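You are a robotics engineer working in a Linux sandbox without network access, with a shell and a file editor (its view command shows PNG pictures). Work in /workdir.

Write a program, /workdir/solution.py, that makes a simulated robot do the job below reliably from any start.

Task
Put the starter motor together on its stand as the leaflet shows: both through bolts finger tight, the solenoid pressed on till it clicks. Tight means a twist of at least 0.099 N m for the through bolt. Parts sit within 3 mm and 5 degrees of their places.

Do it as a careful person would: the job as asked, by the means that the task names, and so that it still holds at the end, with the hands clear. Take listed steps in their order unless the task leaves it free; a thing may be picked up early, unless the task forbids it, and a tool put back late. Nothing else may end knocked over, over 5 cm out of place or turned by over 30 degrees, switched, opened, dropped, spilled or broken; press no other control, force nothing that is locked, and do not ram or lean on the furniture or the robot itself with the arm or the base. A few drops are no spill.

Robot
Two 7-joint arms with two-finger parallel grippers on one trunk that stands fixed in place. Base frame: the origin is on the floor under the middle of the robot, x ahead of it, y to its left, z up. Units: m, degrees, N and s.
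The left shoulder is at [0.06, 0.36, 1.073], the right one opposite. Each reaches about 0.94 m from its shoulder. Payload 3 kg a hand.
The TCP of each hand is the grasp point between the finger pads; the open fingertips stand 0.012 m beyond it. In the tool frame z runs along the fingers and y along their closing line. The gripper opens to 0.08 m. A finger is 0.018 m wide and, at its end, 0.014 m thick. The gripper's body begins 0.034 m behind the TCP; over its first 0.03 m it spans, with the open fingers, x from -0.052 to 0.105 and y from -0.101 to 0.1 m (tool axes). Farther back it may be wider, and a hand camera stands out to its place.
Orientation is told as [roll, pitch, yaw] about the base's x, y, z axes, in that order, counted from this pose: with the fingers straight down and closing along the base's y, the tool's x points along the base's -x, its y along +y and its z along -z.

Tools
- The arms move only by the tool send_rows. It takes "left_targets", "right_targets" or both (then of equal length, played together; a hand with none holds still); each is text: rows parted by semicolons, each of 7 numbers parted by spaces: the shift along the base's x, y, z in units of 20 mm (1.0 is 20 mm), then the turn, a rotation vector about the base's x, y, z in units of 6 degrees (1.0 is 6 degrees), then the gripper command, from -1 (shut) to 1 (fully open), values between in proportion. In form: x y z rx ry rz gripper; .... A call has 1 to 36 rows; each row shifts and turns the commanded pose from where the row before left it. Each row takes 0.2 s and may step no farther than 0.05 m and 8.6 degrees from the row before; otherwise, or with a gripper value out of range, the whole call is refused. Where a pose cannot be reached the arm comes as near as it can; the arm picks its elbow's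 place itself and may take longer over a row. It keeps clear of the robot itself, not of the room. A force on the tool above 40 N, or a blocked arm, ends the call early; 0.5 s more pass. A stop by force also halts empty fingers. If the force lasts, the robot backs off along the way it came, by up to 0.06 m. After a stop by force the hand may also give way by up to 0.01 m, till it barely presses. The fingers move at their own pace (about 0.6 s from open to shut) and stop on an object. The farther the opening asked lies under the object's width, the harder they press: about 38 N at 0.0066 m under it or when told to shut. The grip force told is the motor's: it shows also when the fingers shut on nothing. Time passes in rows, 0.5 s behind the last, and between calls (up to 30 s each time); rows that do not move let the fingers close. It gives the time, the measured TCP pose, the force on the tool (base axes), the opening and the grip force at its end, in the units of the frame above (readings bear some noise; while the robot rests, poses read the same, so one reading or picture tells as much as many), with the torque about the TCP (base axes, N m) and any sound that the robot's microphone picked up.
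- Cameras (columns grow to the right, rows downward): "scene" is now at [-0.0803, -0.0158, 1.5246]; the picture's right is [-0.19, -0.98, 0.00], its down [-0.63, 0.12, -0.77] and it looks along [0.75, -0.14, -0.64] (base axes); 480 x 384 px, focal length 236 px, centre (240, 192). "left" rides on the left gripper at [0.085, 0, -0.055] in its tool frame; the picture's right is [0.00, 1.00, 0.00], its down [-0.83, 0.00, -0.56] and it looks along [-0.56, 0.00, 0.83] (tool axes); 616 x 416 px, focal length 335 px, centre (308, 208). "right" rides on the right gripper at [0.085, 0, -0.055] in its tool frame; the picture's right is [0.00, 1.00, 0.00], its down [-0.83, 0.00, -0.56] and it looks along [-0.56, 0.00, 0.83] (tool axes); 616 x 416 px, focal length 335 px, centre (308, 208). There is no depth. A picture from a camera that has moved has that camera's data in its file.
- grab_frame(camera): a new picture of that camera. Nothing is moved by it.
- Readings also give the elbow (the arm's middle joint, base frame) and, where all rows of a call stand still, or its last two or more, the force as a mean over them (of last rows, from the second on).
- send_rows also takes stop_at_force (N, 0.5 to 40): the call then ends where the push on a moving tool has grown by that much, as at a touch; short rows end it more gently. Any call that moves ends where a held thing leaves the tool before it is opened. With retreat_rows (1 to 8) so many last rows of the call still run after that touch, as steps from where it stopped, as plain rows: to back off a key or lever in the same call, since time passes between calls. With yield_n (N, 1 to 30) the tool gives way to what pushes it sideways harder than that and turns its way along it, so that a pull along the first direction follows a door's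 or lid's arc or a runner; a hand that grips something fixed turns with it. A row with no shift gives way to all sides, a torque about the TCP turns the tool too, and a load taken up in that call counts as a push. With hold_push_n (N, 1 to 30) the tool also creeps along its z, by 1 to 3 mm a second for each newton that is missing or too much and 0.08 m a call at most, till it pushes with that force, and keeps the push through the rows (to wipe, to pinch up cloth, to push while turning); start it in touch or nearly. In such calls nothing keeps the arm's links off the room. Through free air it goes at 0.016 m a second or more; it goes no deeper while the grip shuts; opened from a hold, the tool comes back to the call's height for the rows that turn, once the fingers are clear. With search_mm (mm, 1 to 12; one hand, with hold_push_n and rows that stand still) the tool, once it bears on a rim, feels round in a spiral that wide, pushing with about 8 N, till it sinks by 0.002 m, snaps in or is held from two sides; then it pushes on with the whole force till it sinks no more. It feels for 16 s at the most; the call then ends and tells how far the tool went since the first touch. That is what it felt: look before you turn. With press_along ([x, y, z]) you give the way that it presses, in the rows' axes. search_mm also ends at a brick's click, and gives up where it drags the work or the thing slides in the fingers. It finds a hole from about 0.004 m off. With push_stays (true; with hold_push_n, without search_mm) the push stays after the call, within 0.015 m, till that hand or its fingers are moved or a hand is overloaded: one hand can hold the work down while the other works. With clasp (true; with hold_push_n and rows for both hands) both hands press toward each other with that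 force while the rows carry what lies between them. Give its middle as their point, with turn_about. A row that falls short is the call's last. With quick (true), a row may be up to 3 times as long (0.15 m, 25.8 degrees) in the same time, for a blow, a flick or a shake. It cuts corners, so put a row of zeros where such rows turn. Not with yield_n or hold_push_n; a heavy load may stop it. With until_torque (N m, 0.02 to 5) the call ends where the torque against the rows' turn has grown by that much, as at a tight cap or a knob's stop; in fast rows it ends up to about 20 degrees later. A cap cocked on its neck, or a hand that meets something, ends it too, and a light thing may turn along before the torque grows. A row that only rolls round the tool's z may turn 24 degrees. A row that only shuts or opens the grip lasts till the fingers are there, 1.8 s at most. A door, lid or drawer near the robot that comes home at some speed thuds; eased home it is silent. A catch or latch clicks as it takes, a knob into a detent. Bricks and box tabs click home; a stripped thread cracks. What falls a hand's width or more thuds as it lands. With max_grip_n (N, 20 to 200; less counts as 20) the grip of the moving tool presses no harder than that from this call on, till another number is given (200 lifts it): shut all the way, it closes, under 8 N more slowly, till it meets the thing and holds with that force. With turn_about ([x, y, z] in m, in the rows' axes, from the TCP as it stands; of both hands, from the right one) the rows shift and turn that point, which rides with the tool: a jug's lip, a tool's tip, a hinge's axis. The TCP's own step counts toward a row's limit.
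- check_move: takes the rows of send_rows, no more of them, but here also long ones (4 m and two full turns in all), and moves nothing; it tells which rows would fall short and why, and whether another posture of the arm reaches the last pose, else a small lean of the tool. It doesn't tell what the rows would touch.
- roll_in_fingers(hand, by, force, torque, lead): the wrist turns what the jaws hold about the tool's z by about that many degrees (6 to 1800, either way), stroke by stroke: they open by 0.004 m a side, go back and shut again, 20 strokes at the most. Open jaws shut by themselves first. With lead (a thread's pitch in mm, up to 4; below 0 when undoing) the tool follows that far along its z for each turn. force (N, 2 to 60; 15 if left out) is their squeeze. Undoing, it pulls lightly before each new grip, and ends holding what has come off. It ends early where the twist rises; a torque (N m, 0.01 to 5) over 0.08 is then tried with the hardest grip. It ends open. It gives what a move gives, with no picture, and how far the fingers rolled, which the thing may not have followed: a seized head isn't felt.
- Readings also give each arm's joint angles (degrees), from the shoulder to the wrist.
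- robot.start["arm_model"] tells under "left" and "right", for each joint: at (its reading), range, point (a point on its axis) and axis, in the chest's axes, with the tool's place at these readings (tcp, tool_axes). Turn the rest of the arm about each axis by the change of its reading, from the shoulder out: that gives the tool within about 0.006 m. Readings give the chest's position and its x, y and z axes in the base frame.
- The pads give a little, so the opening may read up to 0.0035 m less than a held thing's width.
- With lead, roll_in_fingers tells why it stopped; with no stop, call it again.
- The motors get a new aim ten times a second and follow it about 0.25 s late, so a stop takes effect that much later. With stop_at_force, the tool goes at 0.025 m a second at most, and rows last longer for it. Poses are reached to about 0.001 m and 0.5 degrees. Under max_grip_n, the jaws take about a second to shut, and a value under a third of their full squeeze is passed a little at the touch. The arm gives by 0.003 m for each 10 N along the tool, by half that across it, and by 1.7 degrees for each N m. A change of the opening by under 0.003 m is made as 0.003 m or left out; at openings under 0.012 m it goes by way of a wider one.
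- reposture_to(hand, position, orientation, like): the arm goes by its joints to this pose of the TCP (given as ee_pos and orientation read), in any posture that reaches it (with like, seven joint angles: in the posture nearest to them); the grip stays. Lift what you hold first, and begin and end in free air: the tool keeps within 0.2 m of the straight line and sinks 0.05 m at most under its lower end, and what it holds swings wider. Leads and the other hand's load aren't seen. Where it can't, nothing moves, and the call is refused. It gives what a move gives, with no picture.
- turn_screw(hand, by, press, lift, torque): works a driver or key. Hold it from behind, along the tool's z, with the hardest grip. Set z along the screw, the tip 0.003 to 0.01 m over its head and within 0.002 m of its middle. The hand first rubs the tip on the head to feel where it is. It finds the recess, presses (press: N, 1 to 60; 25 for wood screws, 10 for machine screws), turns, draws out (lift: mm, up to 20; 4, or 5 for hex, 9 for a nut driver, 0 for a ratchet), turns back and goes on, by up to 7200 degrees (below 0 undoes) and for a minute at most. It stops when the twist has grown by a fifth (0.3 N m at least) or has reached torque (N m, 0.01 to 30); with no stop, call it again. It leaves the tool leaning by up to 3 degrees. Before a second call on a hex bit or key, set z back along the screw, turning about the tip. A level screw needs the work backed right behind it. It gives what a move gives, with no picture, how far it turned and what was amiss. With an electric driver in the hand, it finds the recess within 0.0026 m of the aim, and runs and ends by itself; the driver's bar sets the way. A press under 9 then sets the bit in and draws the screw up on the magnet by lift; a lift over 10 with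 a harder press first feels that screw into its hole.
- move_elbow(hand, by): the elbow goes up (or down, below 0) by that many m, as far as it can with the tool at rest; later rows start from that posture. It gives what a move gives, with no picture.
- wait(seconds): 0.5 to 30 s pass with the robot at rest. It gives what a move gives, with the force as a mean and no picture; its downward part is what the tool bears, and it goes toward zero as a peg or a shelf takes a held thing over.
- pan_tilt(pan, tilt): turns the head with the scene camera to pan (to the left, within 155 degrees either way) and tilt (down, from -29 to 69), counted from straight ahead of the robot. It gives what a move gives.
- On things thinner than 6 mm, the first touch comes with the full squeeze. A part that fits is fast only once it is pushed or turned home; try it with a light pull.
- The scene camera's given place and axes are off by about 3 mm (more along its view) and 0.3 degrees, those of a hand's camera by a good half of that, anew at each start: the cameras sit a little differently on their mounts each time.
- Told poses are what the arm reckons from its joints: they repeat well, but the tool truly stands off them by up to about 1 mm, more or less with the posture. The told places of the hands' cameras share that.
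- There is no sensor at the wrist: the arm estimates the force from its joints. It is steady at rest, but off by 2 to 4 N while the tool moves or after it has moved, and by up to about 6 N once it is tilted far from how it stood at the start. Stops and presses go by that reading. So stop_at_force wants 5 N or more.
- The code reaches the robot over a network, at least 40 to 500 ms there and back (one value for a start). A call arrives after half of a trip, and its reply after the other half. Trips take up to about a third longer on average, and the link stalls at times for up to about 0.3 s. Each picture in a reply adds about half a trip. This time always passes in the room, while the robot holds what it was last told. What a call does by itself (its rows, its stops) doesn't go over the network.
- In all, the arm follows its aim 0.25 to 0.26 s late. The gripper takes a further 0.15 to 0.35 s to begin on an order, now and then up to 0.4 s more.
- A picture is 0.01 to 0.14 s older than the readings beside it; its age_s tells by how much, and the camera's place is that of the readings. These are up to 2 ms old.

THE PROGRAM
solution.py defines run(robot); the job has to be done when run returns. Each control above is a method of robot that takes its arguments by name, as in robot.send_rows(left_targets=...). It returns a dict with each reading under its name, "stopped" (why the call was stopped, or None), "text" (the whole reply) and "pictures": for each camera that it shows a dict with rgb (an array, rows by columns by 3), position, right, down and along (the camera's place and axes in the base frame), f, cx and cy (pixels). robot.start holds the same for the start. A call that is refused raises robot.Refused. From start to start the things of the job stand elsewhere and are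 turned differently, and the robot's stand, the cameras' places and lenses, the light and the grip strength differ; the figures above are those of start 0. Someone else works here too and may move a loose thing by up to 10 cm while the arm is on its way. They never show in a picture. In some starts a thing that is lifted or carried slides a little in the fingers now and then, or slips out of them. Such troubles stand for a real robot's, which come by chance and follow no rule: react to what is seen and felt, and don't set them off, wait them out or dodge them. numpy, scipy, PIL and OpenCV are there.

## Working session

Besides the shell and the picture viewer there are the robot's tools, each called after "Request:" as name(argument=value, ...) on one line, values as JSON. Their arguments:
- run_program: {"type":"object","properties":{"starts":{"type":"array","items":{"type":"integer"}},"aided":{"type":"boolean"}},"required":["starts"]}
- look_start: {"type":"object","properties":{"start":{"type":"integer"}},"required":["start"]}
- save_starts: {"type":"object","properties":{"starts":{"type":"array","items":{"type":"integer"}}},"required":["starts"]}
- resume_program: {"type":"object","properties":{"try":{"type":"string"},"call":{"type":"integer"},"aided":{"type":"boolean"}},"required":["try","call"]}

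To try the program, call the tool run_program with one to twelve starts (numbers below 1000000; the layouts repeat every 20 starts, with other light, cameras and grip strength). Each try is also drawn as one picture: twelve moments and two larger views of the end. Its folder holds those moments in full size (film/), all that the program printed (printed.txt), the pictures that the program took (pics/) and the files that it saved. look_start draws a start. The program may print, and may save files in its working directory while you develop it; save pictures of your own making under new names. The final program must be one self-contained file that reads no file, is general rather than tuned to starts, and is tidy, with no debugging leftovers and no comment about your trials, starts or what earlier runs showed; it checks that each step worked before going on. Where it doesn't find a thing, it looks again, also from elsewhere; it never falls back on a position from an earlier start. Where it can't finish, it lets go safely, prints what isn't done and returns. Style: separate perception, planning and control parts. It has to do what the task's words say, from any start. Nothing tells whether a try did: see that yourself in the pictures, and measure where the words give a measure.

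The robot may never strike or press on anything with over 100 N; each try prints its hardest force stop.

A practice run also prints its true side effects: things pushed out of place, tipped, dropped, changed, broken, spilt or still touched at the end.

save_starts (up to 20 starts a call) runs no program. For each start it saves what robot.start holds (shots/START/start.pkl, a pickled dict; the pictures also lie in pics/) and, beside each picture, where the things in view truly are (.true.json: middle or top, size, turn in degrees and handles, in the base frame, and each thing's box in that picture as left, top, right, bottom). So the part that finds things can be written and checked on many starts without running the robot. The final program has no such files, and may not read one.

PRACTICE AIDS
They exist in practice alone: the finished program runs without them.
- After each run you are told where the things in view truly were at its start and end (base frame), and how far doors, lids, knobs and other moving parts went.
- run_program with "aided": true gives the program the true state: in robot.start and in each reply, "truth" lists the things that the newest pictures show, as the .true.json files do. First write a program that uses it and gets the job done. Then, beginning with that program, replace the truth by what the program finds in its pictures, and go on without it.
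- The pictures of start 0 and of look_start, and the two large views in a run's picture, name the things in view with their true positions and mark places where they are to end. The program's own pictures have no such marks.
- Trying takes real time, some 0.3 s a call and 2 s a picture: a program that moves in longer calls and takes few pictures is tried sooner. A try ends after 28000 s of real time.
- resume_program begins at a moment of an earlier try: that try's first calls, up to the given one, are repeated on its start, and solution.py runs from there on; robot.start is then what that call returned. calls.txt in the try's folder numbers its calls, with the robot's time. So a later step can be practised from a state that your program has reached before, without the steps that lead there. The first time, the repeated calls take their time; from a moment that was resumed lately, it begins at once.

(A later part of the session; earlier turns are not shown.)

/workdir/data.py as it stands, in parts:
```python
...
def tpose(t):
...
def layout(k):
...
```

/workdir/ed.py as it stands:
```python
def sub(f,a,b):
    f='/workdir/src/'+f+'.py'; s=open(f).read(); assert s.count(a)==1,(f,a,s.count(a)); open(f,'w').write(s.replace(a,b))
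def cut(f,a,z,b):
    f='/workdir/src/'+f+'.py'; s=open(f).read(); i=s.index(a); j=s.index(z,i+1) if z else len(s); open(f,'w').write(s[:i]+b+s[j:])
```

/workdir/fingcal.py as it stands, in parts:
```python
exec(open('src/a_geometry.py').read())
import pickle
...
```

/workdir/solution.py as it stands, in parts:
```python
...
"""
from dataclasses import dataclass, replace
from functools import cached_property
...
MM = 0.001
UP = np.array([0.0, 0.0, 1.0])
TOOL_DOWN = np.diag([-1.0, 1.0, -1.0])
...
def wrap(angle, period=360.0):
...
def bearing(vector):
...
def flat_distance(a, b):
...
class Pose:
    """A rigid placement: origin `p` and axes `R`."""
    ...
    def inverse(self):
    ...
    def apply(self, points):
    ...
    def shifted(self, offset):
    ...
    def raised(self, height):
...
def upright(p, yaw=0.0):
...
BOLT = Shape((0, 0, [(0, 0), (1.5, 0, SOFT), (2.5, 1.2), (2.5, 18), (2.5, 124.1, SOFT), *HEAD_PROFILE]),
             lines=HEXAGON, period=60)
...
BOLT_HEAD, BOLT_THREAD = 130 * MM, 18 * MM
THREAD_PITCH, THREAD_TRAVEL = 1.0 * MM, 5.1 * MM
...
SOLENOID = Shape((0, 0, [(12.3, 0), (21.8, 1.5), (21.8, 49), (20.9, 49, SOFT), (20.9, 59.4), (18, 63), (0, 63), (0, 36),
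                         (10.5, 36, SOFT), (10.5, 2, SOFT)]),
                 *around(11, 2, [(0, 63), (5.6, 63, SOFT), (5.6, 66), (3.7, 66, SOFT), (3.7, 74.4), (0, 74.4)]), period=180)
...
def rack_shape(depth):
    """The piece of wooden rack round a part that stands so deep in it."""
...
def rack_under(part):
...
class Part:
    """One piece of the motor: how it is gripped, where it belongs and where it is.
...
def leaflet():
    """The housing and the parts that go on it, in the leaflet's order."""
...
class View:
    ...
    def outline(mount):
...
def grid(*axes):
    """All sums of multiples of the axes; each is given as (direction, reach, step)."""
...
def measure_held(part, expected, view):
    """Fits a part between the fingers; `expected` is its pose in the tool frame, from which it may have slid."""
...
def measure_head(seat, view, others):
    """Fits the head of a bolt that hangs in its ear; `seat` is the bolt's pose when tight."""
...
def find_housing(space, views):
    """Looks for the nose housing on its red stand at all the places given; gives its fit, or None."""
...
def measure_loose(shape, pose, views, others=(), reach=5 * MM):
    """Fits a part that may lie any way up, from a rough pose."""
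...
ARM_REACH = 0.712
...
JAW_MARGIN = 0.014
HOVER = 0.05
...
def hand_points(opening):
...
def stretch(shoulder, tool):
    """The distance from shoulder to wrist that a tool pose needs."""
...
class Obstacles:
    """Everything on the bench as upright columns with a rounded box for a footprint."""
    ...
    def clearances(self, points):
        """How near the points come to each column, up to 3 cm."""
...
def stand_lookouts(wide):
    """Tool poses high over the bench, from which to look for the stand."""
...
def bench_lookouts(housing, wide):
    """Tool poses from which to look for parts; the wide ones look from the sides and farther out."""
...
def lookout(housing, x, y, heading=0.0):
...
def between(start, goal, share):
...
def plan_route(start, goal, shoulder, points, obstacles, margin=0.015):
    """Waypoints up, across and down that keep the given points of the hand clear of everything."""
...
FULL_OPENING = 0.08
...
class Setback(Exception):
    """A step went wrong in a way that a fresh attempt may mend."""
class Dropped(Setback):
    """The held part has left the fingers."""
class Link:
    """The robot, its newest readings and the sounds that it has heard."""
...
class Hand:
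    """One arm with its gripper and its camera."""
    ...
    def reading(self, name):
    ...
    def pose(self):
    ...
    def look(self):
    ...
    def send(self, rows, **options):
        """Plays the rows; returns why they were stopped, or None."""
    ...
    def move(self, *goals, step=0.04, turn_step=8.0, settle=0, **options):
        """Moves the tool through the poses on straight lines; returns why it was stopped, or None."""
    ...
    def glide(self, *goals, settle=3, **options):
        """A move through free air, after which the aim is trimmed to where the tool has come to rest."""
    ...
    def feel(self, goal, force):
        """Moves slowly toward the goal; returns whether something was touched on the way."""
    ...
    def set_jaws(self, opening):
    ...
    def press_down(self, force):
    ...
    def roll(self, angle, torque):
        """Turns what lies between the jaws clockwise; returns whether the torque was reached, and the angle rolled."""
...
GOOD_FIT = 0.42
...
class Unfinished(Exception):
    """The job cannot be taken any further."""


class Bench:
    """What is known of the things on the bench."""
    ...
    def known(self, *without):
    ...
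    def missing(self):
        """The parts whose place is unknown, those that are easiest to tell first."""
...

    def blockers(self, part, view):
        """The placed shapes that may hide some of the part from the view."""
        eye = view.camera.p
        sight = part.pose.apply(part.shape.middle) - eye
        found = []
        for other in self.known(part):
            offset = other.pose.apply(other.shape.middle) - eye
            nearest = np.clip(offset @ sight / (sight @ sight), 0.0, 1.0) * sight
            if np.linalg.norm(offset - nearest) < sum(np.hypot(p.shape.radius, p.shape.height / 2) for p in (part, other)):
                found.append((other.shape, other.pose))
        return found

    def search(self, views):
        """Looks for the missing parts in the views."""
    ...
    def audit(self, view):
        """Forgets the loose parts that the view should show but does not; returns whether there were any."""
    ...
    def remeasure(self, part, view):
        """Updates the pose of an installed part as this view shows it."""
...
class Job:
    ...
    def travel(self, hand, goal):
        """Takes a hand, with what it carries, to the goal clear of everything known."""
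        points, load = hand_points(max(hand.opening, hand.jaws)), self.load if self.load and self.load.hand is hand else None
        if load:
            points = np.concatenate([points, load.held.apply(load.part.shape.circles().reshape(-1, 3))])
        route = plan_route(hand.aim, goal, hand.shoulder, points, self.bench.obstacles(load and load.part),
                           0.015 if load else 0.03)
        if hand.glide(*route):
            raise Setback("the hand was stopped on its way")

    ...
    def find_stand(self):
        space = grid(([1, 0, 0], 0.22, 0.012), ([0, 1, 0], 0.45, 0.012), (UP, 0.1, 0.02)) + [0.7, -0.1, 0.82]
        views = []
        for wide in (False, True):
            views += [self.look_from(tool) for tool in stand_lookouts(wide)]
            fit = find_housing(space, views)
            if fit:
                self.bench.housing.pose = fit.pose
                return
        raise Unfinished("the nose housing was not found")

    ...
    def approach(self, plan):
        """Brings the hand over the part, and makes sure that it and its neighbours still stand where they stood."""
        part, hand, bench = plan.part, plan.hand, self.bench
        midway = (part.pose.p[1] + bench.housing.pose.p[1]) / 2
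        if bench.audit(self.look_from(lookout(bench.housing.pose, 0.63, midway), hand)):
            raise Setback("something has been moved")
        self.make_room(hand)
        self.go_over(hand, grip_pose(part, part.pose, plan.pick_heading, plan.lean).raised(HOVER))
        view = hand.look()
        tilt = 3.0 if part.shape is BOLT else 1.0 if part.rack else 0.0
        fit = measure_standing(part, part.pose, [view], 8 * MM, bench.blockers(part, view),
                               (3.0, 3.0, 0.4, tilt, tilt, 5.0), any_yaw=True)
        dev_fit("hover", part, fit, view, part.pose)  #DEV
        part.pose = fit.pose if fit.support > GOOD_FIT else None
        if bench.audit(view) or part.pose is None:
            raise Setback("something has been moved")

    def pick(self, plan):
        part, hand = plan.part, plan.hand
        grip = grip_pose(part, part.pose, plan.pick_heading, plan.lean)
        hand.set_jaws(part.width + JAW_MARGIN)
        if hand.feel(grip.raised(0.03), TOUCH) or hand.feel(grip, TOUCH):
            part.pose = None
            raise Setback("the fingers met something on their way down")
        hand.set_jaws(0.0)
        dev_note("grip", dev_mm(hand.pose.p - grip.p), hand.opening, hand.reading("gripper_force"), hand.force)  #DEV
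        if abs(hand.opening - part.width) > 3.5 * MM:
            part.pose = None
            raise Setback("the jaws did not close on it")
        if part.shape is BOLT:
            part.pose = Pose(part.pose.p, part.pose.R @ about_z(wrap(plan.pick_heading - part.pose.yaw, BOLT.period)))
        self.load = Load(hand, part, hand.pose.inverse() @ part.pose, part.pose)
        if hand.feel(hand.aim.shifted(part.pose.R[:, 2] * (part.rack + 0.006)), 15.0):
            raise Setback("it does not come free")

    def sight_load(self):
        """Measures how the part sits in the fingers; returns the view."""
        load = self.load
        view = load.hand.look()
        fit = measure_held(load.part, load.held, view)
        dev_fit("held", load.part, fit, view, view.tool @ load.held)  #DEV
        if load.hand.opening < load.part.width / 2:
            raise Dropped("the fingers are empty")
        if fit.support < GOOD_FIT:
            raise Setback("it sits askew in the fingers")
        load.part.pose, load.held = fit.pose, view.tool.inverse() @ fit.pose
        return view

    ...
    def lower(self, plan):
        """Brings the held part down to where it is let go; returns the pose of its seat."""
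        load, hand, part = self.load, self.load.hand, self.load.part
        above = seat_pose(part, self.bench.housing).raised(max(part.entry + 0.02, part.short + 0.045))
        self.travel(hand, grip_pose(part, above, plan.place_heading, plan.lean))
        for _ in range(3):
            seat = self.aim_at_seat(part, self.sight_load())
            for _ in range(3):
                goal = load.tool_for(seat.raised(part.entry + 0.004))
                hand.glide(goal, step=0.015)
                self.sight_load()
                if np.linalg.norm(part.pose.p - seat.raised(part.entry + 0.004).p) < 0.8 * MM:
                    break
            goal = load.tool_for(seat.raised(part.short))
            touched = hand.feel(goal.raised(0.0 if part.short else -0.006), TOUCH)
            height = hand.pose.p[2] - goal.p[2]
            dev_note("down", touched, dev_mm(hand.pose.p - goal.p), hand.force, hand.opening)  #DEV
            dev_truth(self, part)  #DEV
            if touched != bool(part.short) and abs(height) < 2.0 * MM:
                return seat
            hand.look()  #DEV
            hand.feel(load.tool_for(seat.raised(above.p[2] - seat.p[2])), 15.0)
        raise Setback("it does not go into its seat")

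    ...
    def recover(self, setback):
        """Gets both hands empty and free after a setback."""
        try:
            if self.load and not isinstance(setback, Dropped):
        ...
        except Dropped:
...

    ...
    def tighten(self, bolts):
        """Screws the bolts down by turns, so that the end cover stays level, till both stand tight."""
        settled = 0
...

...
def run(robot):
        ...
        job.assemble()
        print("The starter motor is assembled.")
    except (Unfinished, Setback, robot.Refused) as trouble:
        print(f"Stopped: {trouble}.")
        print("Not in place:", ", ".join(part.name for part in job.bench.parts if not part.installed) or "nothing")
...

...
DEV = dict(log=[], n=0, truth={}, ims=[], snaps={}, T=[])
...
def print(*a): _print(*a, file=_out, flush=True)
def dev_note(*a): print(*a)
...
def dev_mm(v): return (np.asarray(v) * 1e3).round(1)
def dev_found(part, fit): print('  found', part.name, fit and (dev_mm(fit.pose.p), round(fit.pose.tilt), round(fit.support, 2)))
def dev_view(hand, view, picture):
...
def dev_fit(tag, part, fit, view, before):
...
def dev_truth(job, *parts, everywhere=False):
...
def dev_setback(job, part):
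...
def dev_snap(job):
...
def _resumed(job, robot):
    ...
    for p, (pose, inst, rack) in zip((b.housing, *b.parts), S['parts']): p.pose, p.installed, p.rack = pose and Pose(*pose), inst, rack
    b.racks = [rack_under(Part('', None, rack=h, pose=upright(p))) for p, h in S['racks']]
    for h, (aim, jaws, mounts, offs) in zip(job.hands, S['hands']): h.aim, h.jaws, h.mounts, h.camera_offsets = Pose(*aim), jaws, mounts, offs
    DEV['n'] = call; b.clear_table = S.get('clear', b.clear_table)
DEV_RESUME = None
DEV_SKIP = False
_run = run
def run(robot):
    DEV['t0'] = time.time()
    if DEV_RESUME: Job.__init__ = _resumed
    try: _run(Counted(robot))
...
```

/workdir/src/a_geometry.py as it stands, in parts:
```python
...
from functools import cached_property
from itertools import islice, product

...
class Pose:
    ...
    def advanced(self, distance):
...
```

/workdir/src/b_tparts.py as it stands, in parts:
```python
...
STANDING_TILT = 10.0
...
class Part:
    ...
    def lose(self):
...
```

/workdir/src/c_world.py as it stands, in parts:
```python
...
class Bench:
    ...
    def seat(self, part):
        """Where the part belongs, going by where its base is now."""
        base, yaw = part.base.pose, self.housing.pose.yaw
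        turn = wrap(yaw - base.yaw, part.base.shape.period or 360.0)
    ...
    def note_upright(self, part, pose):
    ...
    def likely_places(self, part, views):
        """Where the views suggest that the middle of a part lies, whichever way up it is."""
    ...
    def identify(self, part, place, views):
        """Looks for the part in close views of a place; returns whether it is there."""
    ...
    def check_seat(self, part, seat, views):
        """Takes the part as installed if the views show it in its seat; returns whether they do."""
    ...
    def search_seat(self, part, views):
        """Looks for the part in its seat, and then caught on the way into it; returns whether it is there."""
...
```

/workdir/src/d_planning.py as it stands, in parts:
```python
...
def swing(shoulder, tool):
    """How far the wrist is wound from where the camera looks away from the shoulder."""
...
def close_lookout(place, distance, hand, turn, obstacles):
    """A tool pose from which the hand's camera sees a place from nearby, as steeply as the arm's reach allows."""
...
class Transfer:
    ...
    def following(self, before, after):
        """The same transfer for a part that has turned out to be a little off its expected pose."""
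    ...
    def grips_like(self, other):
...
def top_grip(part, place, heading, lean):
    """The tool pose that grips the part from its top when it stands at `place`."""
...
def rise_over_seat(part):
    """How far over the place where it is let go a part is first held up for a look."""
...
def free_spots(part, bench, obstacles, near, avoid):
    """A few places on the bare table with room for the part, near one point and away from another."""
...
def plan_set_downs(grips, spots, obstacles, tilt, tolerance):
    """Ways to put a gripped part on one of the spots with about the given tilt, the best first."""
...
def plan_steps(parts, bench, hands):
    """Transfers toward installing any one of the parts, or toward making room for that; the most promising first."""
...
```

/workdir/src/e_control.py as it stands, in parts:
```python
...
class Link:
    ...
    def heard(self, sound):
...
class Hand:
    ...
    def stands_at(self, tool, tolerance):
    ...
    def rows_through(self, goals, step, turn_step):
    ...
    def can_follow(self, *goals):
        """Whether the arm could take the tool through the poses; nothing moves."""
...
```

```bash
cd /workdir; python3 - <<'EOF'
from ed import *
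cut('c_world','        base, yaw = part.base.pose','\n    def blockers','''        return upright(part.base.pose.apply(part.seat), self.housing.pose.yaw)
''')
EOF
cat > src/f_job.py <<'EOF'


# =============================================================================
# The job
# =============================================================================

TOUCH = 8.0
PRESS = 30.0
BOLT_TORQUE = 0.15
YAW_TOLERANCE = 3.0


class Unfinished(Exception):
    """The job cannot be taken any further."""


@dataclass
class Load:
    """A part in a hand: the transfer that it is on, its pose in the tool frame, and where it rested before."""
    plan: Transfer
    held: Pose
    origin: Pose = None

    def tool_for(self, pose):
        return pose @ self.held.inverse()


class Job:
    def __init__(self, robot):
        self.link = Link(robot)
        self.hands = [Hand(self.link, side) for side in ("left", "right")]
        self.bench = Bench()
        self.load = None
        self.unfound = set()
        self.failed_grips = []
        self.straightened = []
        self.bolts_tight = False

    # ---- Moving about -------------------------------------------------------

    def travel(self, hand, goal):
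        """Takes a hand, with what it carries, to the goal clear of everything known."""
        points = hand_points(max(hand.opening, hand.jaws))
        part = self.load.plan.part if self.load and self.load.plan.hand is hand else None
        if part:
            points = np.concatenate([points, self.load.held.apply(part.shape.skin)])
        route = plan_route(hand.aim, goal, hand.shoulder, points, Obstacles(self.bench, part), bool(part))
        route = dev_drop(self, hand, part, route)  #DEV
        if hand.glide(*route, step=0.025 if part else 0.04):
            raise Setback("the hand was stopped on its way")

    def reach(self, hand, goal):
        """Travels to a goal that has to be met."""
        for _ in range(2):
            self.travel(hand, goal)
            if hand.stands_at(goal, 4 * MM):
                return
        raise Setback("the arm does not reach")

    def lift_clear(self, hand, height):
        """Takes an empty hand straight up toward a height and opens it on its next move."""
        if hand.aim.p[2] < height - 0.03:
            hand.glide(hand.aim.raised(min(height - hand.aim.p[2], 0.12)), settle=0)
        hand.jaws = FULL_OPENING

    def park(self, hand):
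        rest = Pose([0.5, 0.45 * np.sign(hand.shoulder[1]), 1.05], TOOL_DOWN)
        if np.linalg.norm(hand.aim.p - rest.p) > 0.02:
            self.lift_clear(hand, rest.p[2])
            self.travel(hand, rest)

    def make_room(self, hand):
        self.park(self.hands[hand is self.hands[0]])

    def nearest_hand(self, place):
        return min(self.hands, key=lambda hand: flat_distance(hand.shoulder, place))

    # ---- Looking ------------------------------------------------------------

    def look_from(self, tool, hand=None):
        hand = hand or min(self.hands, key=lambda option: stretch(option.shoulder, tool))
        self.make_room(hand)
        self.lift_clear(hand, tool.p[2])
        self.travel(hand, tool)
        return hand.look()

    def close_views(self, place, distance, turns, hand=None):
        hand, obstacles = hand or self.nearest_hand(place), Obstacles(self.bench)
        return [self.look_from(close_lookout(place, distance, hand, turn, obstacles), hand) for turn in turns]

    def find_stand(self):
        space = grid(([1, 0, 0], 0.22, 0.012), ([0, 1, 0], 0.45, 0.012), (UP, 0.1, 0.02)) + [0.7, -0.1, 0.82]
        views = []
        for wide in (False, True):
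            views += [self.look_from(tool) for tool in stand_lookouts(wide)]
            fit = find_housing(space, views)
            dev_found(self.bench.housing, fit)  #DEV
            if fit:
                self.bench.housing.pose = fit.pose
                return
        raise Unfinished("the nose housing was not found")

    def inspect(self, part, place):
        """Looks closely at a place from three sides; returns whether the part lies there."""
        return self.bench.identify(part, place, self.close_views(place, 0.13, (-60, 0, 60)))

    def inspect_seat(self, part):
        place = self.bench.seat(part).p + UP * part.shape.height
        return self.bench.search_seat(part, self.close_views(place, 0.09, (-50, 0, 50)))

    def survey(self, wanted):
        """Looks over the bench for the wanted parts, if they are missing, and for any that have newly gone."""
        bench = self.bench
        if not set(bench.missing()) - (self.unfound - set(wanted)):
            return
        for wide in (False, True):
            if bench.missing():
                views = [self.look_from(tool) for tool in bench_lookouts(bench, wide)]
                bench.audit(views)
                bench.search(views)
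            for part in bench.missing():
                if part.astray or wide:
                    any(self.inspect(part, place) for place in bench.likely_places(part, views))
        for part in wanted:
            if part.astray and not part.pose and not self.inspect_seat(part):
                dev_note("NOT AT SEAT")  #DEV
        hopeless, self.unfound = self.unfound & set(wanted), set(bench.missing())
        if hopeless & self.unfound:
            raise Unfinished(f"a {wanted[0].name} is nowhere to be found")

    def measure_yaw(self, part, hand):
        """Measures from above how a standing part is turned; returns whether it was seen."""
        views = self.close_views(part.pose.apply(UP * part.shape.height), 0.06, (-40, 40), hand)
        return self.bench.remeasure(part, views, 5 * MM, (3.0, 3.0, 0.5, 0.0, 0.0, 5.0), any_yaw=True)

    # ---- Taking and putting -------------------------------------------------

    def choose(self, parts):
        """The most promising transfer that the arms can follow and whose grip has not failed before."""
        for plan in plan_steps(parts, self.bench, self.hands):
            if any(plan.grips_like(failed) for failed in self.failed_grips):
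                continue
            self.make_room(plan.hand)
            if plan.onward:
                self.park(plan.hand)
            if all(leg.hand.can_follow(*leg.outline()) for leg in (plan, plan.onward) if leg):
                dev_plan(plan)  #DEV
                return plan
        raise Unfinished(f"no hand can get at the {parts[0].name}")

    def approach(self, plan):
        """Brings the hand over the part and makes sure that nothing there has been moved; gives the plan fitted to it."""
        part, hand, bench, before = plan.part, plan.hand, self.bench, plan.part.pose
        overview = lookout(bench, 0.63, (part.middle[1] + bench.housing.pose.p[1]) / 2)
        if bench.audit([self.look_from(overview, hand if stretch(hand.shoulder, overview) < ARM_REACH else None)]):
            raise Setback("something has been moved")
        standing = part.pose.tilt < STANDING_TILT
        if part.keyed and standing and not part.installed:
            self.measure_yaw(part, hand)
        hover = plan.pick.shifted(plan.back * HOVER)
        self.make_room(hand)
        self.lift_clear(hand, hover.p[2])
        self.reach(hand, hover)
        views = [hand.look()]
        tilt = 1.0 if part.rack and standing else 0.0
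        if not bench.remeasure(part, views, 8 * MM, (3.0, 3.0, 0.4, tilt, tilt, 0.0 if standing else 3.0)):
            part.lose()
        if bench.audit(views) or not part.pose:
            raise Setback("something has been moved")
        return plan.following(before, part.pose)

    def close_on(self, plan):
        """Brings the open fingers round the part and closes them; gives the part's pose in the tool frame."""
        part, hand, start = plan.part, plan.hand, plan.hand.aim
        hand.set_jaws(plan.width + JAW_MARGIN)
        if not hand.feel(plan.pick.shifted(plan.back * 0.03), TOUCH):
            hand.feel(plan.pick, TOUCH)
        arrived = hand.stands_at(plan.pick, 2.5 * MM)
        if arrived:
            hand.set_jaws(0.0)
        dev_note("grip", dev_mm(hand.pose.p - plan.pick.p), dev_mm(plan.width), hand.opening, hand.reading("gripper_force"), hand.force)  #DEV
        if not arrived or abs(hand.opening - plan.width) > 3.5 * MM:
            self.failed_grips.append(plan)
            hand.set_jaws(max(plan.width, hand.opening * arrived) + JAW_MARGIN)
            hand.feel(start, 2 * TOUCH)
            raise Setback("the jaws did not close on it" if arrived else "the fingers met something on their way in")
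        held = hand.pose.inverse() @ part.pose
        if part.shape is BOLT:
            held = held @ upright((0, 0, 0), wrap(bearing(held.R[1]) - 90.0, BOLT.period))
        return held

    def pick(self, plan):
        part, hand = plan.part, plan.hand
        try:
            self.load = Load(plan, self.close_on(plan), part.pose)
        except Setback:
            part.lose()
            raise
        if hand.feel(hand.aim.shifted(plan.back * (part.rack + 0.006)), 2 * TOUCH):
            raise Setback("it does not come free")

    def check_load(self):
        if self.load.plan.hand.opening < self.load.plan.width / 2:
            raise Dropped("the fingers are empty")

    def hand_over(self, plan):
        """Passes the held part to the other hand; gives that hand's transfer."""
        part, giver, taker = plan.part, plan.hand, plan.onward.hand
        self.reach(giver, plan.place)
        part.pose = expected = plan.place @ self.load.held
        self.reach(taker, plan.onward.pick.shifted(plan.onward.back * STANDOFF))
        self.check_load()
        views = [giver.look(), taker.look()]
        fit = measure_loose(part.shape, expected, views)
        dev_fit("meeting", part, fit, views[0], expected); dev_fit("meeting", part, fit, views[1], expected)  #DEV
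        if fit.support < 0.3:
            raise Setback("it sits askew in the fingers")
        part.pose, self.load.held = fit.pose, giver.pose.inverse() @ fit.pose
        onward = plan.onward.following(expected, part.pose)
        self.load = Load(onward, self.close_on(onward))
        giver.set_jaws(giver.opening + RELEASE_MARGIN)
        giver.feel(giver.aim.advanced(-STANDOFF), 2 * TOUCH)
        self.park(giver)
        return onward

    def let_go(self, back):
        """Opens the fingers and draws the hand back in the direction given."""
        hand, self.load = self.load.plan.hand, None
        hand.set_jaws(hand.opening + RELEASE_MARGIN)
        hand.glide(hand.aim.shifted(back * HOVER), step=0.02)

    def put_down(self, tool, back=UP):
        """Lowers the held part till it rests, at about this tool pose; gives the place of its middle."""
        part, hand, held = self.load.plan.part, self.load.plan.hand, self.load.held
        self.reach(hand, tool.shifted(back * (part.rack + 0.015)))
        self.check_load()
        hand.feel(tool.shifted(back * -0.008), TOUCH)
        dev_note("put down", dev_mm(hand.pose.p - tool.p), hand.force)  #DEV
        middle = (hand.pose @ held).apply(part.shape.middle)
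        part.lose()
        self.let_go(-hand.aim.R[:, 2])
        return middle

    def put_back(self):
        """Returns the held part to where it was taken from, or lays it on the table if it came from the other hand."""
        load, bench = self.load, self.bench
        part, hand = load.plan.part, load.plan.hand
        self.make_room(hand)
        if load.origin:
            self.put_down(load.tool_for(load.origin), load.plan.back)
            return
        part.pose, obstacles = hand.pose @ load.held, Obstacles(bench, part)
        spots = free_spots(part, bench, obstacles, hand.pose.p, bench.housing.pose.p)
        for plan in plan_set_downs([replace(load.plan, pick=hand.pose)], spots, obstacles, 90.0 * bool(part.rack), 90.0):
            self.put_down(plan.place)

    def recover(self, setback):
        """Gets both hands empty and free after a setback."""
        if self.load and not isinstance(setback, Dropped):
            with suppress(Setback):
                self.put_back()
        if self.load:
            part, hand = self.load.plan.part, self.load.plan.hand
            with suppress(Setback):
                self.check_load()
                hand.feel(hand.aim.raised(self.bench.table - hand.aim.p[2]), TOUCH)
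            part.lose()
            self.let_go(UP)

    # ---- Seating ------------------------------------------------------------

    def sight_load(self):
        """Measures how the part sits in the fingers; returns the view."""
        load, part = self.load, self.load.plan.part
        self.check_load()
        view = load.plan.hand.look()
        fit = measure_held(part, load.held, view)
        dev_fit("held", part, fit, view, view.tool @ load.held)  #DEV
        if fit.support < 0.38:
            raise Setback("it sits askew in the fingers")
        part.pose, load.held = fit.pose, view.tool.inverse() @ fit.pose
        return view

    def aim_at_seat(self, plan):
        """The pose in which the held part is to end, from the part and its base as they are seen now."""
        part, bench = plan.part, self.bench
        bench.remeasure(part.base, [self.sight_load()], 4 * MM, (2.0, 2.0, 0.7, 0.2, 0.2, 1.0))
        seat = bench.seat(part)
        seat = upright(seat.p, part.pose.yaw + (wrap(seat.yaw - part.pose.yaw, part.shape.period) if part.keyed else 0.0))
        tool = self.load.tool_for(seat.raised(part.short))
        if Obstacles(bench, part).clearances(tool.apply(hand_points(part.width))).min() < -1.5 * MM:
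            raise Setback("it has slid too far in the fingers")
        return seat

    def lower(self, plan):
        """Brings the held part down to where it is let go; returns the pose of its seat."""
        load, hand, part = self.load, plan.hand, plan.part
        self.reach(hand, plan.place.raised(rise_over_seat(part)))
        for _ in range(3):
            seat = self.aim_at_seat(plan)
            mouth = seat.raised(part.entry + 0.004)
            for _ in range(3):
                hand.glide(load.tool_for(mouth), step=0.015)
                self.sight_load()
                if np.linalg.norm(part.pose.p - mouth.p) < 0.8 * MM:
                    break
            goal = load.tool_for(seat.raised(part.short))
            touched = hand.feel(goal.raised(0.0 if part.short else -0.006), TOUCH)
            dev_note("down", touched, dev_mm(hand.pose.p - goal.p), hand.force, hand.opening)  #DEV
            dev_truth(self, part)  #DEV
            if touched != bool(part.short) and abs(hand.pose.p[2] - goal.p[2]) < 2.0 * MM:
                return seat
            hand.look()  #DEV
            hand.feel(goal.raised(rise_over_seat(part)), 2 * TOUCH)
        raise Setback("it does not go into its seat")

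    def check_installed(self, part, seat, hand):
        """Makes sure that a part that has been let go lies in its seat and is turned as in the leaflet."""
        part.pose = seat
        if not self.bench.check_seat(part, seat, [hand.look()]):
            part.lose()
            self.inspect_seat(part)
        dev_truth(self, part)  #DEV
        if not part.installed:
            raise Setback("it is not in its seat")
        can_be_turned = part.keyed and not part.short and not self.link.heard("snap") and self.straightened.count(part) < 2
        if can_be_turned and self.measure_yaw(part, hand):
            if abs(wrap(part.pose.yaw - self.bench.housing.pose.yaw, part.shape.period)) > YAW_TOLERANCE:
                self.straightened.append(part)
                part.installed = False
                raise Setback("it is not turned as in the leaflet")

    def carry_out(self, plan):
        plan = self.approach(plan)
        self.pick(plan)
        if plan.onward:
            plan = self.hand_over(plan)
        if plan.aside:
            self.inspect(plan.part, self.put_down(plan.place))
        else:
            seat = plan.part.pose = self.lower(plan)
            self.let_go(UP)
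            self.check_installed(plan.part, seat, plan.hand)

    @contextmanager
    def attempt(self, part):
        """Work on a part that may fail and be taken up again."""
        dev_note("=====", part.name, self.link.readings["time_s"])  #DEV
        try:
            yield
        except Setback as setback:
            print(f"{part.name}: {setback}; trying again.")
            dev_setback(self, part)  #DEV
            self.recover(setback)

    def install(self, parts):
        """Puts in parts of one kind, in any order."""
        for _ in range(10 + 3 * len(parts)):
            with self.attempt(parts[0]):
                self.survey(parts)
                at_hand = [part for part in parts if part.pose and not part.installed]
                if at_hand:
                    self.carry_out(self.choose(at_hand))
            if all(part.installed for part in parts):
                return
        raise Unfinished(f"the {parts[0].name} could not be put in")

    def press_on(self, part):
        """Presses a part that sits on its seat down till it clicks."""
        for _ in range(4):
            if not part.installed:
                self.install([part])
            if self.link.heard("snap"):
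                return
            with self.attempt(part):
                plan = self.approach(self.choose([part]))
                self.close_on(plan)
                for _ in range(2):
                    if not self.link.heard("snap"):
                        plan.hand.press_down(PRESS)
                plan.hand.set_jaws(plan.width + RELEASE_MARGIN)
                plan.hand.glide(plan.hand.aim.raised(HOVER), step=0.02)
                dev_truth(self, part)  #DEV
        if not self.link.heard("snap"):
            raise Unfinished(f"the {part.name} does not click")

    # ---- The through bolts --------------------------------------------------

    def turn_bolt(self, bolt):
        """Turns a bolt some way in, a little only once its head nears the ear; gives (stood tight, angle turned)."""
        hand, bench = self.nearest_hand(bolt.pose.p), self.bench
        heading = bearing(bolt.pose.p - hand.shoulder)
        self.make_room(hand)
        hand.jaws = 0.05
        self.reach(hand, top_grip(bolt, bolt.pose, heading, 0.0).raised(0.04))
        views = [hand.look()]
        bench.remeasure(bolt.base, views, 4 * MM, (2.0, 2.0, 0.7, 0.2, 0.2, 2.0))
        seat = bench.seat(bolt)
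        fit = measure_head(seat, views, bench.blockers(bolt, seat, views))
        dev_fit("head", bolt, fit, views[0], seat.raised(-THREAD_TRAVEL))  #DEV
        if fit.support < GOOD_FIT:
            raise Setback("its head is not seen")
        bolt.pose = upright(fit.pose.apply(UP * BOLT_HEAD) - UP * BOLT_HEAD)
        travel_left = bolt.pose.p[2] - seat.p[2] + THREAD_TRAVEL
        grip = top_grip(bolt, bolt.pose, heading, 0.0)
        hand.set_jaws(bolt.width + JAW_MARGIN)
        hand.feel(grip, TOUCH)
        result = False, 0.0
        if hand.stands_at(grip, 2.5 * MM):
            result = hand.roll(np.clip((travel_left - 0.6 * MM) / THREAD_PITCH * 360, 180, 900), BOLT_TORQUE)
        hand.glide(hand.aim.raised(0.04))
        dev_truth(self, bolt, bolt.base)  #DEV
        return result

    def tighten(self, bolts):
        """Screws the bolts down by turns, so that the end cover stays level, till both stand tight."""
        tight_in_a_row = 0
        for bolt in bolts * 12:
            tight = False
            with self.attempt(bolt):
                tight, angle = self.turn_bolt(bolt)
            tight_in_a_row = 0 if not tight else tight_in_a_row + 1 if abs(angle) < 45 else 1
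            if tight_in_a_row == len(bolts):
                self.bolts_tight = True
                return
        raise Unfinished("the through bolts do not get tight")

    # ---- The whole job ------------------------------------------------------

    def assemble(self):
        if not DEV_RESUME: self.find_stand()  #DEV
        #FINAL self.find_stand()
        for shape, parts in groupby(self.bench.parts, key=lambda part: part.shape):
            parts = list(parts)
            if all(part.installed for part in parts) and shape not in (BOLT, SOLENOID): continue  #DEV
            dev_snap(self)  #DEV
            self.install(parts)
            if shape is BOLT:
                dev_snap(self)  #DEV
                if DEV_SKIP: self.bolts_tight = True; continue  #DEV
                self.tighten(parts)
            if shape is SOLENOID:
                self.press_on(parts[0])

    def left_undone(self):
        undone = [f"{part.name} not in place" for part in self.bench.parts if not part.installed]
        undone += ["through bolts not tight"] * (not self.bolts_tight)
        return undone + ["solenoid not clicked home"] * (not self.link.heard("snap"))

    def clear_hands(self):
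        with suppress(Setback):
            self.recover(None)
        for hand in self.hands:
            with suppress(Setback):
                self.park(hand)


def run(robot):
    job = Job(robot)
    try:
        job.assemble()
    except (Unfinished, Setback, robot.Refused) as trouble:
        print(f"Stopped: {trouble}.")
    job.clear_hands()
    undone = job.left_undone()
    print(f"Not done: {', '.join(undone)}." if undone else "The starter motor is assembled.")
EOF
python3 - <<'EOF'
from ed import *
sub('a_geometry','from itertools import islice, product','from itertools import groupby, product')
sub('a_geometry','from dataclasses import','from contextlib import contextmanager, suppress\nfrom dataclasses import')
Z='z_dev'
sub(Z,"b.racks = [rack_under(Part('', None, rack=h, pose=upright(p))) for p, h in S['racks']]","b.racks = [Part('rack', rack_shape(h), pose=upright(p), installed=True) for p, h in S['racks']]")
sub(Z,"fit and (dev_mm(fit.pose.p), round(fit.pose.tilt), round(fit.support, 2))","fit and (dev_mm(fit.pose.p), round(fit.pose.yaw, 1), round(fit.support, 2))")
sub(Z,"DEV_RESUME = None\n","""def dev_plan(plan):
    for p in (plan, plan.onward):
        if p: print('plan', p.part.name, 'tilt %.0f' % p.part.pose.tilt, p.hand.side, 'pick', dev_mm(p.pick.p), p.pick.R[:, 2].round(2), 'swing %.0f' % swing(p.hand.shoulder, p.pick), 'w', dev_mm(p.width),
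                    'place', dev_mm(p.place.p), p.place.R[:, 2].round(2), 'swing %.0f' % swing(p.hand.shoulder, p.place), 'cost %.0f' % p.cost, 'ASIDE' * p.aside, 'ONWARD' * bool(p.onward), 'real %.0f' % (time.time() - DEV['t0']))
def dev_drop(job, hand, part, route):
    if not part or not DEV_DROPS: return route
    if 'rng' not in DEV:
        DEV['rng'] = np.random.default_rng(int(abs(job.link.robot.start['left_ee_pos'][0]) * 1e4) + DEV_SEED)
        DEV['todrop'] = [job.bench.parts[i] for i in DEV['rng'].permutation(15)[:DEV_DROPS]] if isinstance(DEV_DROPS, int) else [p for p in job.bench.parts if p.name in DEV_DROPS]
        print('WILL DROP', [p.name for p in DEV['todrop']])
    if part not in DEV['todrop'] or job.load.plan.aside or job.load.plan.onward or not job.load.origin: return route
    DEV['todrop'].remove(part); rng = DEV['rng']
    pts = [hand.aim] + route; L = np.cumsum([np.linalg.norm(b.p - a.p) for a, b in zip(pts, pts[1:])]); d = rng.uniform(.15, 1.) * L[-1]
    i = int(np.searchsorted(L, d)); way = route[:i] + [between(pts[i], pts[i + 1], 1 - (L[i] - d) / (L[i] - (L[i - 1] if i else 0)))]
    rows = hand.rows_through(way, .025, 7.5); k = max(len(rows) - 3, 0)
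    hand.send(rows[:k]); hand.jaws = min(part.width + .03, .08)
    try: hand.send(rows[k:] + [np.zeros(6)] * 3)
    except Dropped: pass
    print('FORCED DROP', part.name, 'at', dev_mm((hand.pose @ job.load.held).p), 'share %.2f' % (d / L[-1]))
    hand.glide(hand.aim.raised(.04)); hand.set_jaws(0.)
    raise Dropped('forced')
DEV_DROPS = 0
DEV_SEED = 0
DEV_RESUME = None
""")
sub(Z,"    DEV['t0'] = time.time()\n","    DEV['t0'] = time.time()\n")
EOF
cat > build.sh <<'EOF'
#!/bin/bash
cd /workdir
if [ "$1" = final ]; then cat src/[a-y]_*.py | grep -v '#DEV' | sed 's/#FINAL //' > solution.py; else cat src/[a-z]_*.py > solution.py; fi
python3 -c "import ast;ast.parse(open('solution.py').read())"
EOF
python3 - <<'EOF'
from ed import *
sub('f_job','''            if part.astray and not part.pose and not self.inspect_seat(part):
                dev_note("NOT AT SEAT")  #DEV
''','''            if part.astray and not part.pose:
                self.inspect_seat(part)
''')
EOF
./build.sh final && python3 -m pyflakes solution.py 2>&1 | head; ./build.sh
cat > t2.py <<'EOF'
exec(open('data.py').read())
import time
class H:
    def __init__(s,side): s.side=side; s.shoulder=np.array([.06,.36 if side=='left' else -.36,1.073])
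hands=[H('left'),H('right')]
def bench_for(k):
    T=layout(k); b=Bench(); b.housing.pose=upright([.77,-.12,.827])
    for p in b.parts:
        c=[t for t in T if t['name']==p.name]
        if not c: p.pose=upright([.86,-.305,.745]) if p.rack else upright([.6,.3,.74]); b.note_upright(p,p.pose); continue
        t=c[0]; T.remove(t); b.note_upright(p,tpose(t))
    b.clear_table=grid(([1,0,0],.16,.012),([0,1,0],.42,.012))+[.72,-.1,.74]
    return b
def tell(pl):
    return '%s:%s%d/%d'%(pl.part.name[:3],pl.hand.side[0],round(Pose(R=pl.pick.R@TOOL_DOWN).tilt),pl.cost)
if __name__=='__main__':
  for k in map(int,sys.argv[1:]):
    b=bench_for(k); out=[]; t0=time.time()
    for sh,ps in groupby(b.parts,key=lambda p:p.shape):
      ps=list(ps)
      for _ in range(6):
        w=[p for p in ps if not p.installed]
        if not w: break
        pl=next(plan_steps(w,b,hands),None)
        if not pl: out.append('NONE '+w[0].name); w[0].pose=b.seat(w[0]); w[0].installed=True; continue
        out.append(tell(pl)); p=pl.part
        if pl.aside: new=pl.place@pl.held; out[-1]+='<<%s to %s>>'%(p.pose.p[:2].round(2),new.p[:2].round(2)); p.pose=upright(new.p,new.yaw); continue
        p.pose=b.seat(p); p.installed=True
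    print(k,'%.0fs'%(time.time()-t0),' '.join(out),flush=True)
EOF
(python3 t2.py 0 1 2 3 4 5 6 7 8 9 > v/o1.txt 2>&1 &  python3 t2.py 10 11 12 13 14 15 16 17 18 19 > v/o2.txt 2>&1; wait); cat v/o1.txt v/o2.txt
```

```text
python3.13: No module named pyflakes
0 18s pin:r0/47 rin:r0/28 pla:l26/76 pla:r0/63 pla:r6/75 pla:l22/92 gea:l26/59 arm:l26/26 fie:r0/18 bru:l26/74 end:r0/15 thr:r15/26 thr:r9/22 sol:r42/98 sol:r42/118
1 16s pin:r0/47 rin:r0/28 pla:l26/76 pla:r0/66 pla:l22/102 pla:r34/219 gea:l26/59 arm:l26/26 fie:r0/12 bru:l26/78 end:r0/13 thr:r15/26 thr:r9/22 sol:r42/98 sol:r42/108
2 18s pin:r0/48 rin:r0/28 pla:l26/76 pla:r0/74 pla:l22/83 pla:r26/104 gea:l26/59 arm:l26/26 fie:r0/28 bru:r6/64 end:r0/14 thr:r15/26 thr:r9/22 sol:r42/98 sol:r42/91
3 39s pin:r0/47 rin:r0/29 pla:l26/76 pla:r0/63 pla:r6/77 fie:r0/3<<[ 0.73 -0.31] to [ 0.77 -0.52]>> sol:r0/0<<[ 0.65 -0.31] to [ 0.61 -0.52]>> pla:r30/159 gea:r17/53 arm:l26/26 fie:r0/11 bru:l26/77 end:r0/17 thr:r15/26 thr:r9/22 sol:r42/98 sol:r42/125
4 18s pin:r0/47 rin:r0/28 pla:l26/76 pla:r0/61 pla:r0/76 pla:l22/98 gea:l26/59 arm:l26/26 fie:r0/15 bru:r0/63 end:r0/17 thr:r15/26 thr:r9/22 sol:r42/98 sol:r38/94
5 15s pin:r0/48 rin:r0/28 pla:l26/76 pla:r0/60 pla:l22/82 pla:r34/200 gea:l26/59 arm:l26/26 fie:r0/15 bru:l26/87 end:r0/26 thr:r15/26 thr:r9/22 sol:r42/98 sol:r42/124
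6 18s pin:r0/47 rin:r12/40 pla:l26/76 pla:r0/58 pla:r0/73 pla:l22/87 gea:l26/59 arm:l26/26 fie:r0/16 bru:r12/56 end:r0/17 thr:r15/26 thr:r9/22 sol:r42/98 sol:r38/91
7 17s pin:r0/49 rin:r0/28 pla:l26/76 pla:r0/66 pla:r17/85 pla:l22/87 gea:l26/59 arm:l26/26 fie:r0/18 bru:l26/86 end:r0/14 thr:r15/26 thr:r9/22 sol:r42/98 sol:r38/87
8 18s pin:r6/55 rin:r0/28 pla:l26/76 pla:r0/75 pla:l22/82 pla:r12/98 gea:l26/59 arm:l26/26 fie:r0/13 bru:r22/67 end:r0/15 thr:r15/26 thr:r9/22 sol:r42/98 sol:r42/101
9 17s pin:r0/48 rin:r0/28 pla:l26/76 pla:r0/65 pla:l22/83 pla:r30/114 gea:r26/58 arm:l26/26 fie:r0/29 bru:l26/77 end:r0/15 thr:r15/26 thr:r9/22 sol:r42/98 sol:r42/124
10 18s pin:r0/47 rin:r0/35 pla:l26/76 pla:l22/81 pla:r26/107 pla:r30/214<<[ 0.68 -0.17] to [ 0.6  -0.18]>> pla:r17/85 gea:l26/59 arm:l26/26 fie:r0/23 bru:l30/113 end:r0/21 thr:r15/26 thr:r9/22 sol:r42/98 sol:r42/94
11 13s pin:r0/49 rin:r0/28 pla:l26/76 pla:r0/60 pla:r6/104 pla:r6/190 gea:l26/59 arm:l26/26 fie:r0/17 bru:r0/62 end:r0/19 thr:r15/26 thr:r9/22 sol:r42/98 sol:r42/86
12 14s pin:r0/47 rin:r0/28 pla:l26/76 pla:r0/62 pla:r17/89 pla:r6/132 gea:r0/35 arm:l26/26 fie:r0/27 bru:r0/66 end:r0/35 thr:r15/26 thr:r9/22 sol:r42/98 sol:r42/84
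13 18s pin:r0/48 rin:r0/28 pla:l26/76 pla:l17/79 pla:r30/111 sol:r0/0<<[ 0.6  -0.26] to [ 0.6  -0.41]>> pla:r17/95 gea:l26/59 arm:l26/26 fie:r0/18 bru:l26/79 end:r0/16 thr:r15/26 thr:r9/22 sol:r42/98 sol:r42/111
14 13s pin:r0/47 rin:r0/28 pla:l26/76 pla:r6/75 pla:l22/82 pla:r17/93 gea:l26/59 arm:l26/26 fie:r0/13 bru:r0/50 end:r0/13 thr:r15/26 thr:r9/22 sol:r42/98 sol:r38/87
15 14s pin:r0/48 rin:r0/28 pla:l26/76 pla:r0/62 pla:l22/82 pla:r17/99 gea:l26/59 arm:l26/26 fie:r0/13 bru:l26/80 end:r0/22 thr:r15/26 thr:r9/22 sol:r42/98 sol:r38/90
16 16s pin:r0/47 rin:r0/30 pla:l26/76 pla:r0/69 pla:r26/108 pla:r26/119 gea:l26/59 arm:l26/26 fie:r0/29 bru:r12/58 end:r0/14 thr:r15/26 thr:r9/22 sol:r42/98 sol:r0/9<<[ 0.67 -0.19] to [ 0.61 -0.24]>> sol:r42/103
17 12s pin:r0/47 rin:r0/28 pla:l26/76 pla:r0/60 pla:l22/82 pla:r0/246 gea:l26/59 arm:l26/26 fie:r0/13 bru:r12/62 end:r0/14 thr:r15/26 thr:r9/22 sol:r42/98 sol:r38/87
18 13s pin:r0/47 rin:r0/28 pla:l26/76 pla:r0/60 pla:l22/85 pla:r6/118 gea:l26/59 arm:l26/26 fie:r0/21 bru:l30/105 end:r0/13 thr:r15/26 thr:r9/22 sol:r42/98 sol:r42/118
19 13s pin:r0/47 rin:r0/28 pla:l26/76 pla:r0/79 pla:r17/94 pla:r26/108 gea:l26/59 arm:l26/26 fie:r0/13 bru:r0/83 end:r0/19 thr:r15/26 thr:r9/22 sol:r42/98 sol:r38/99
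```

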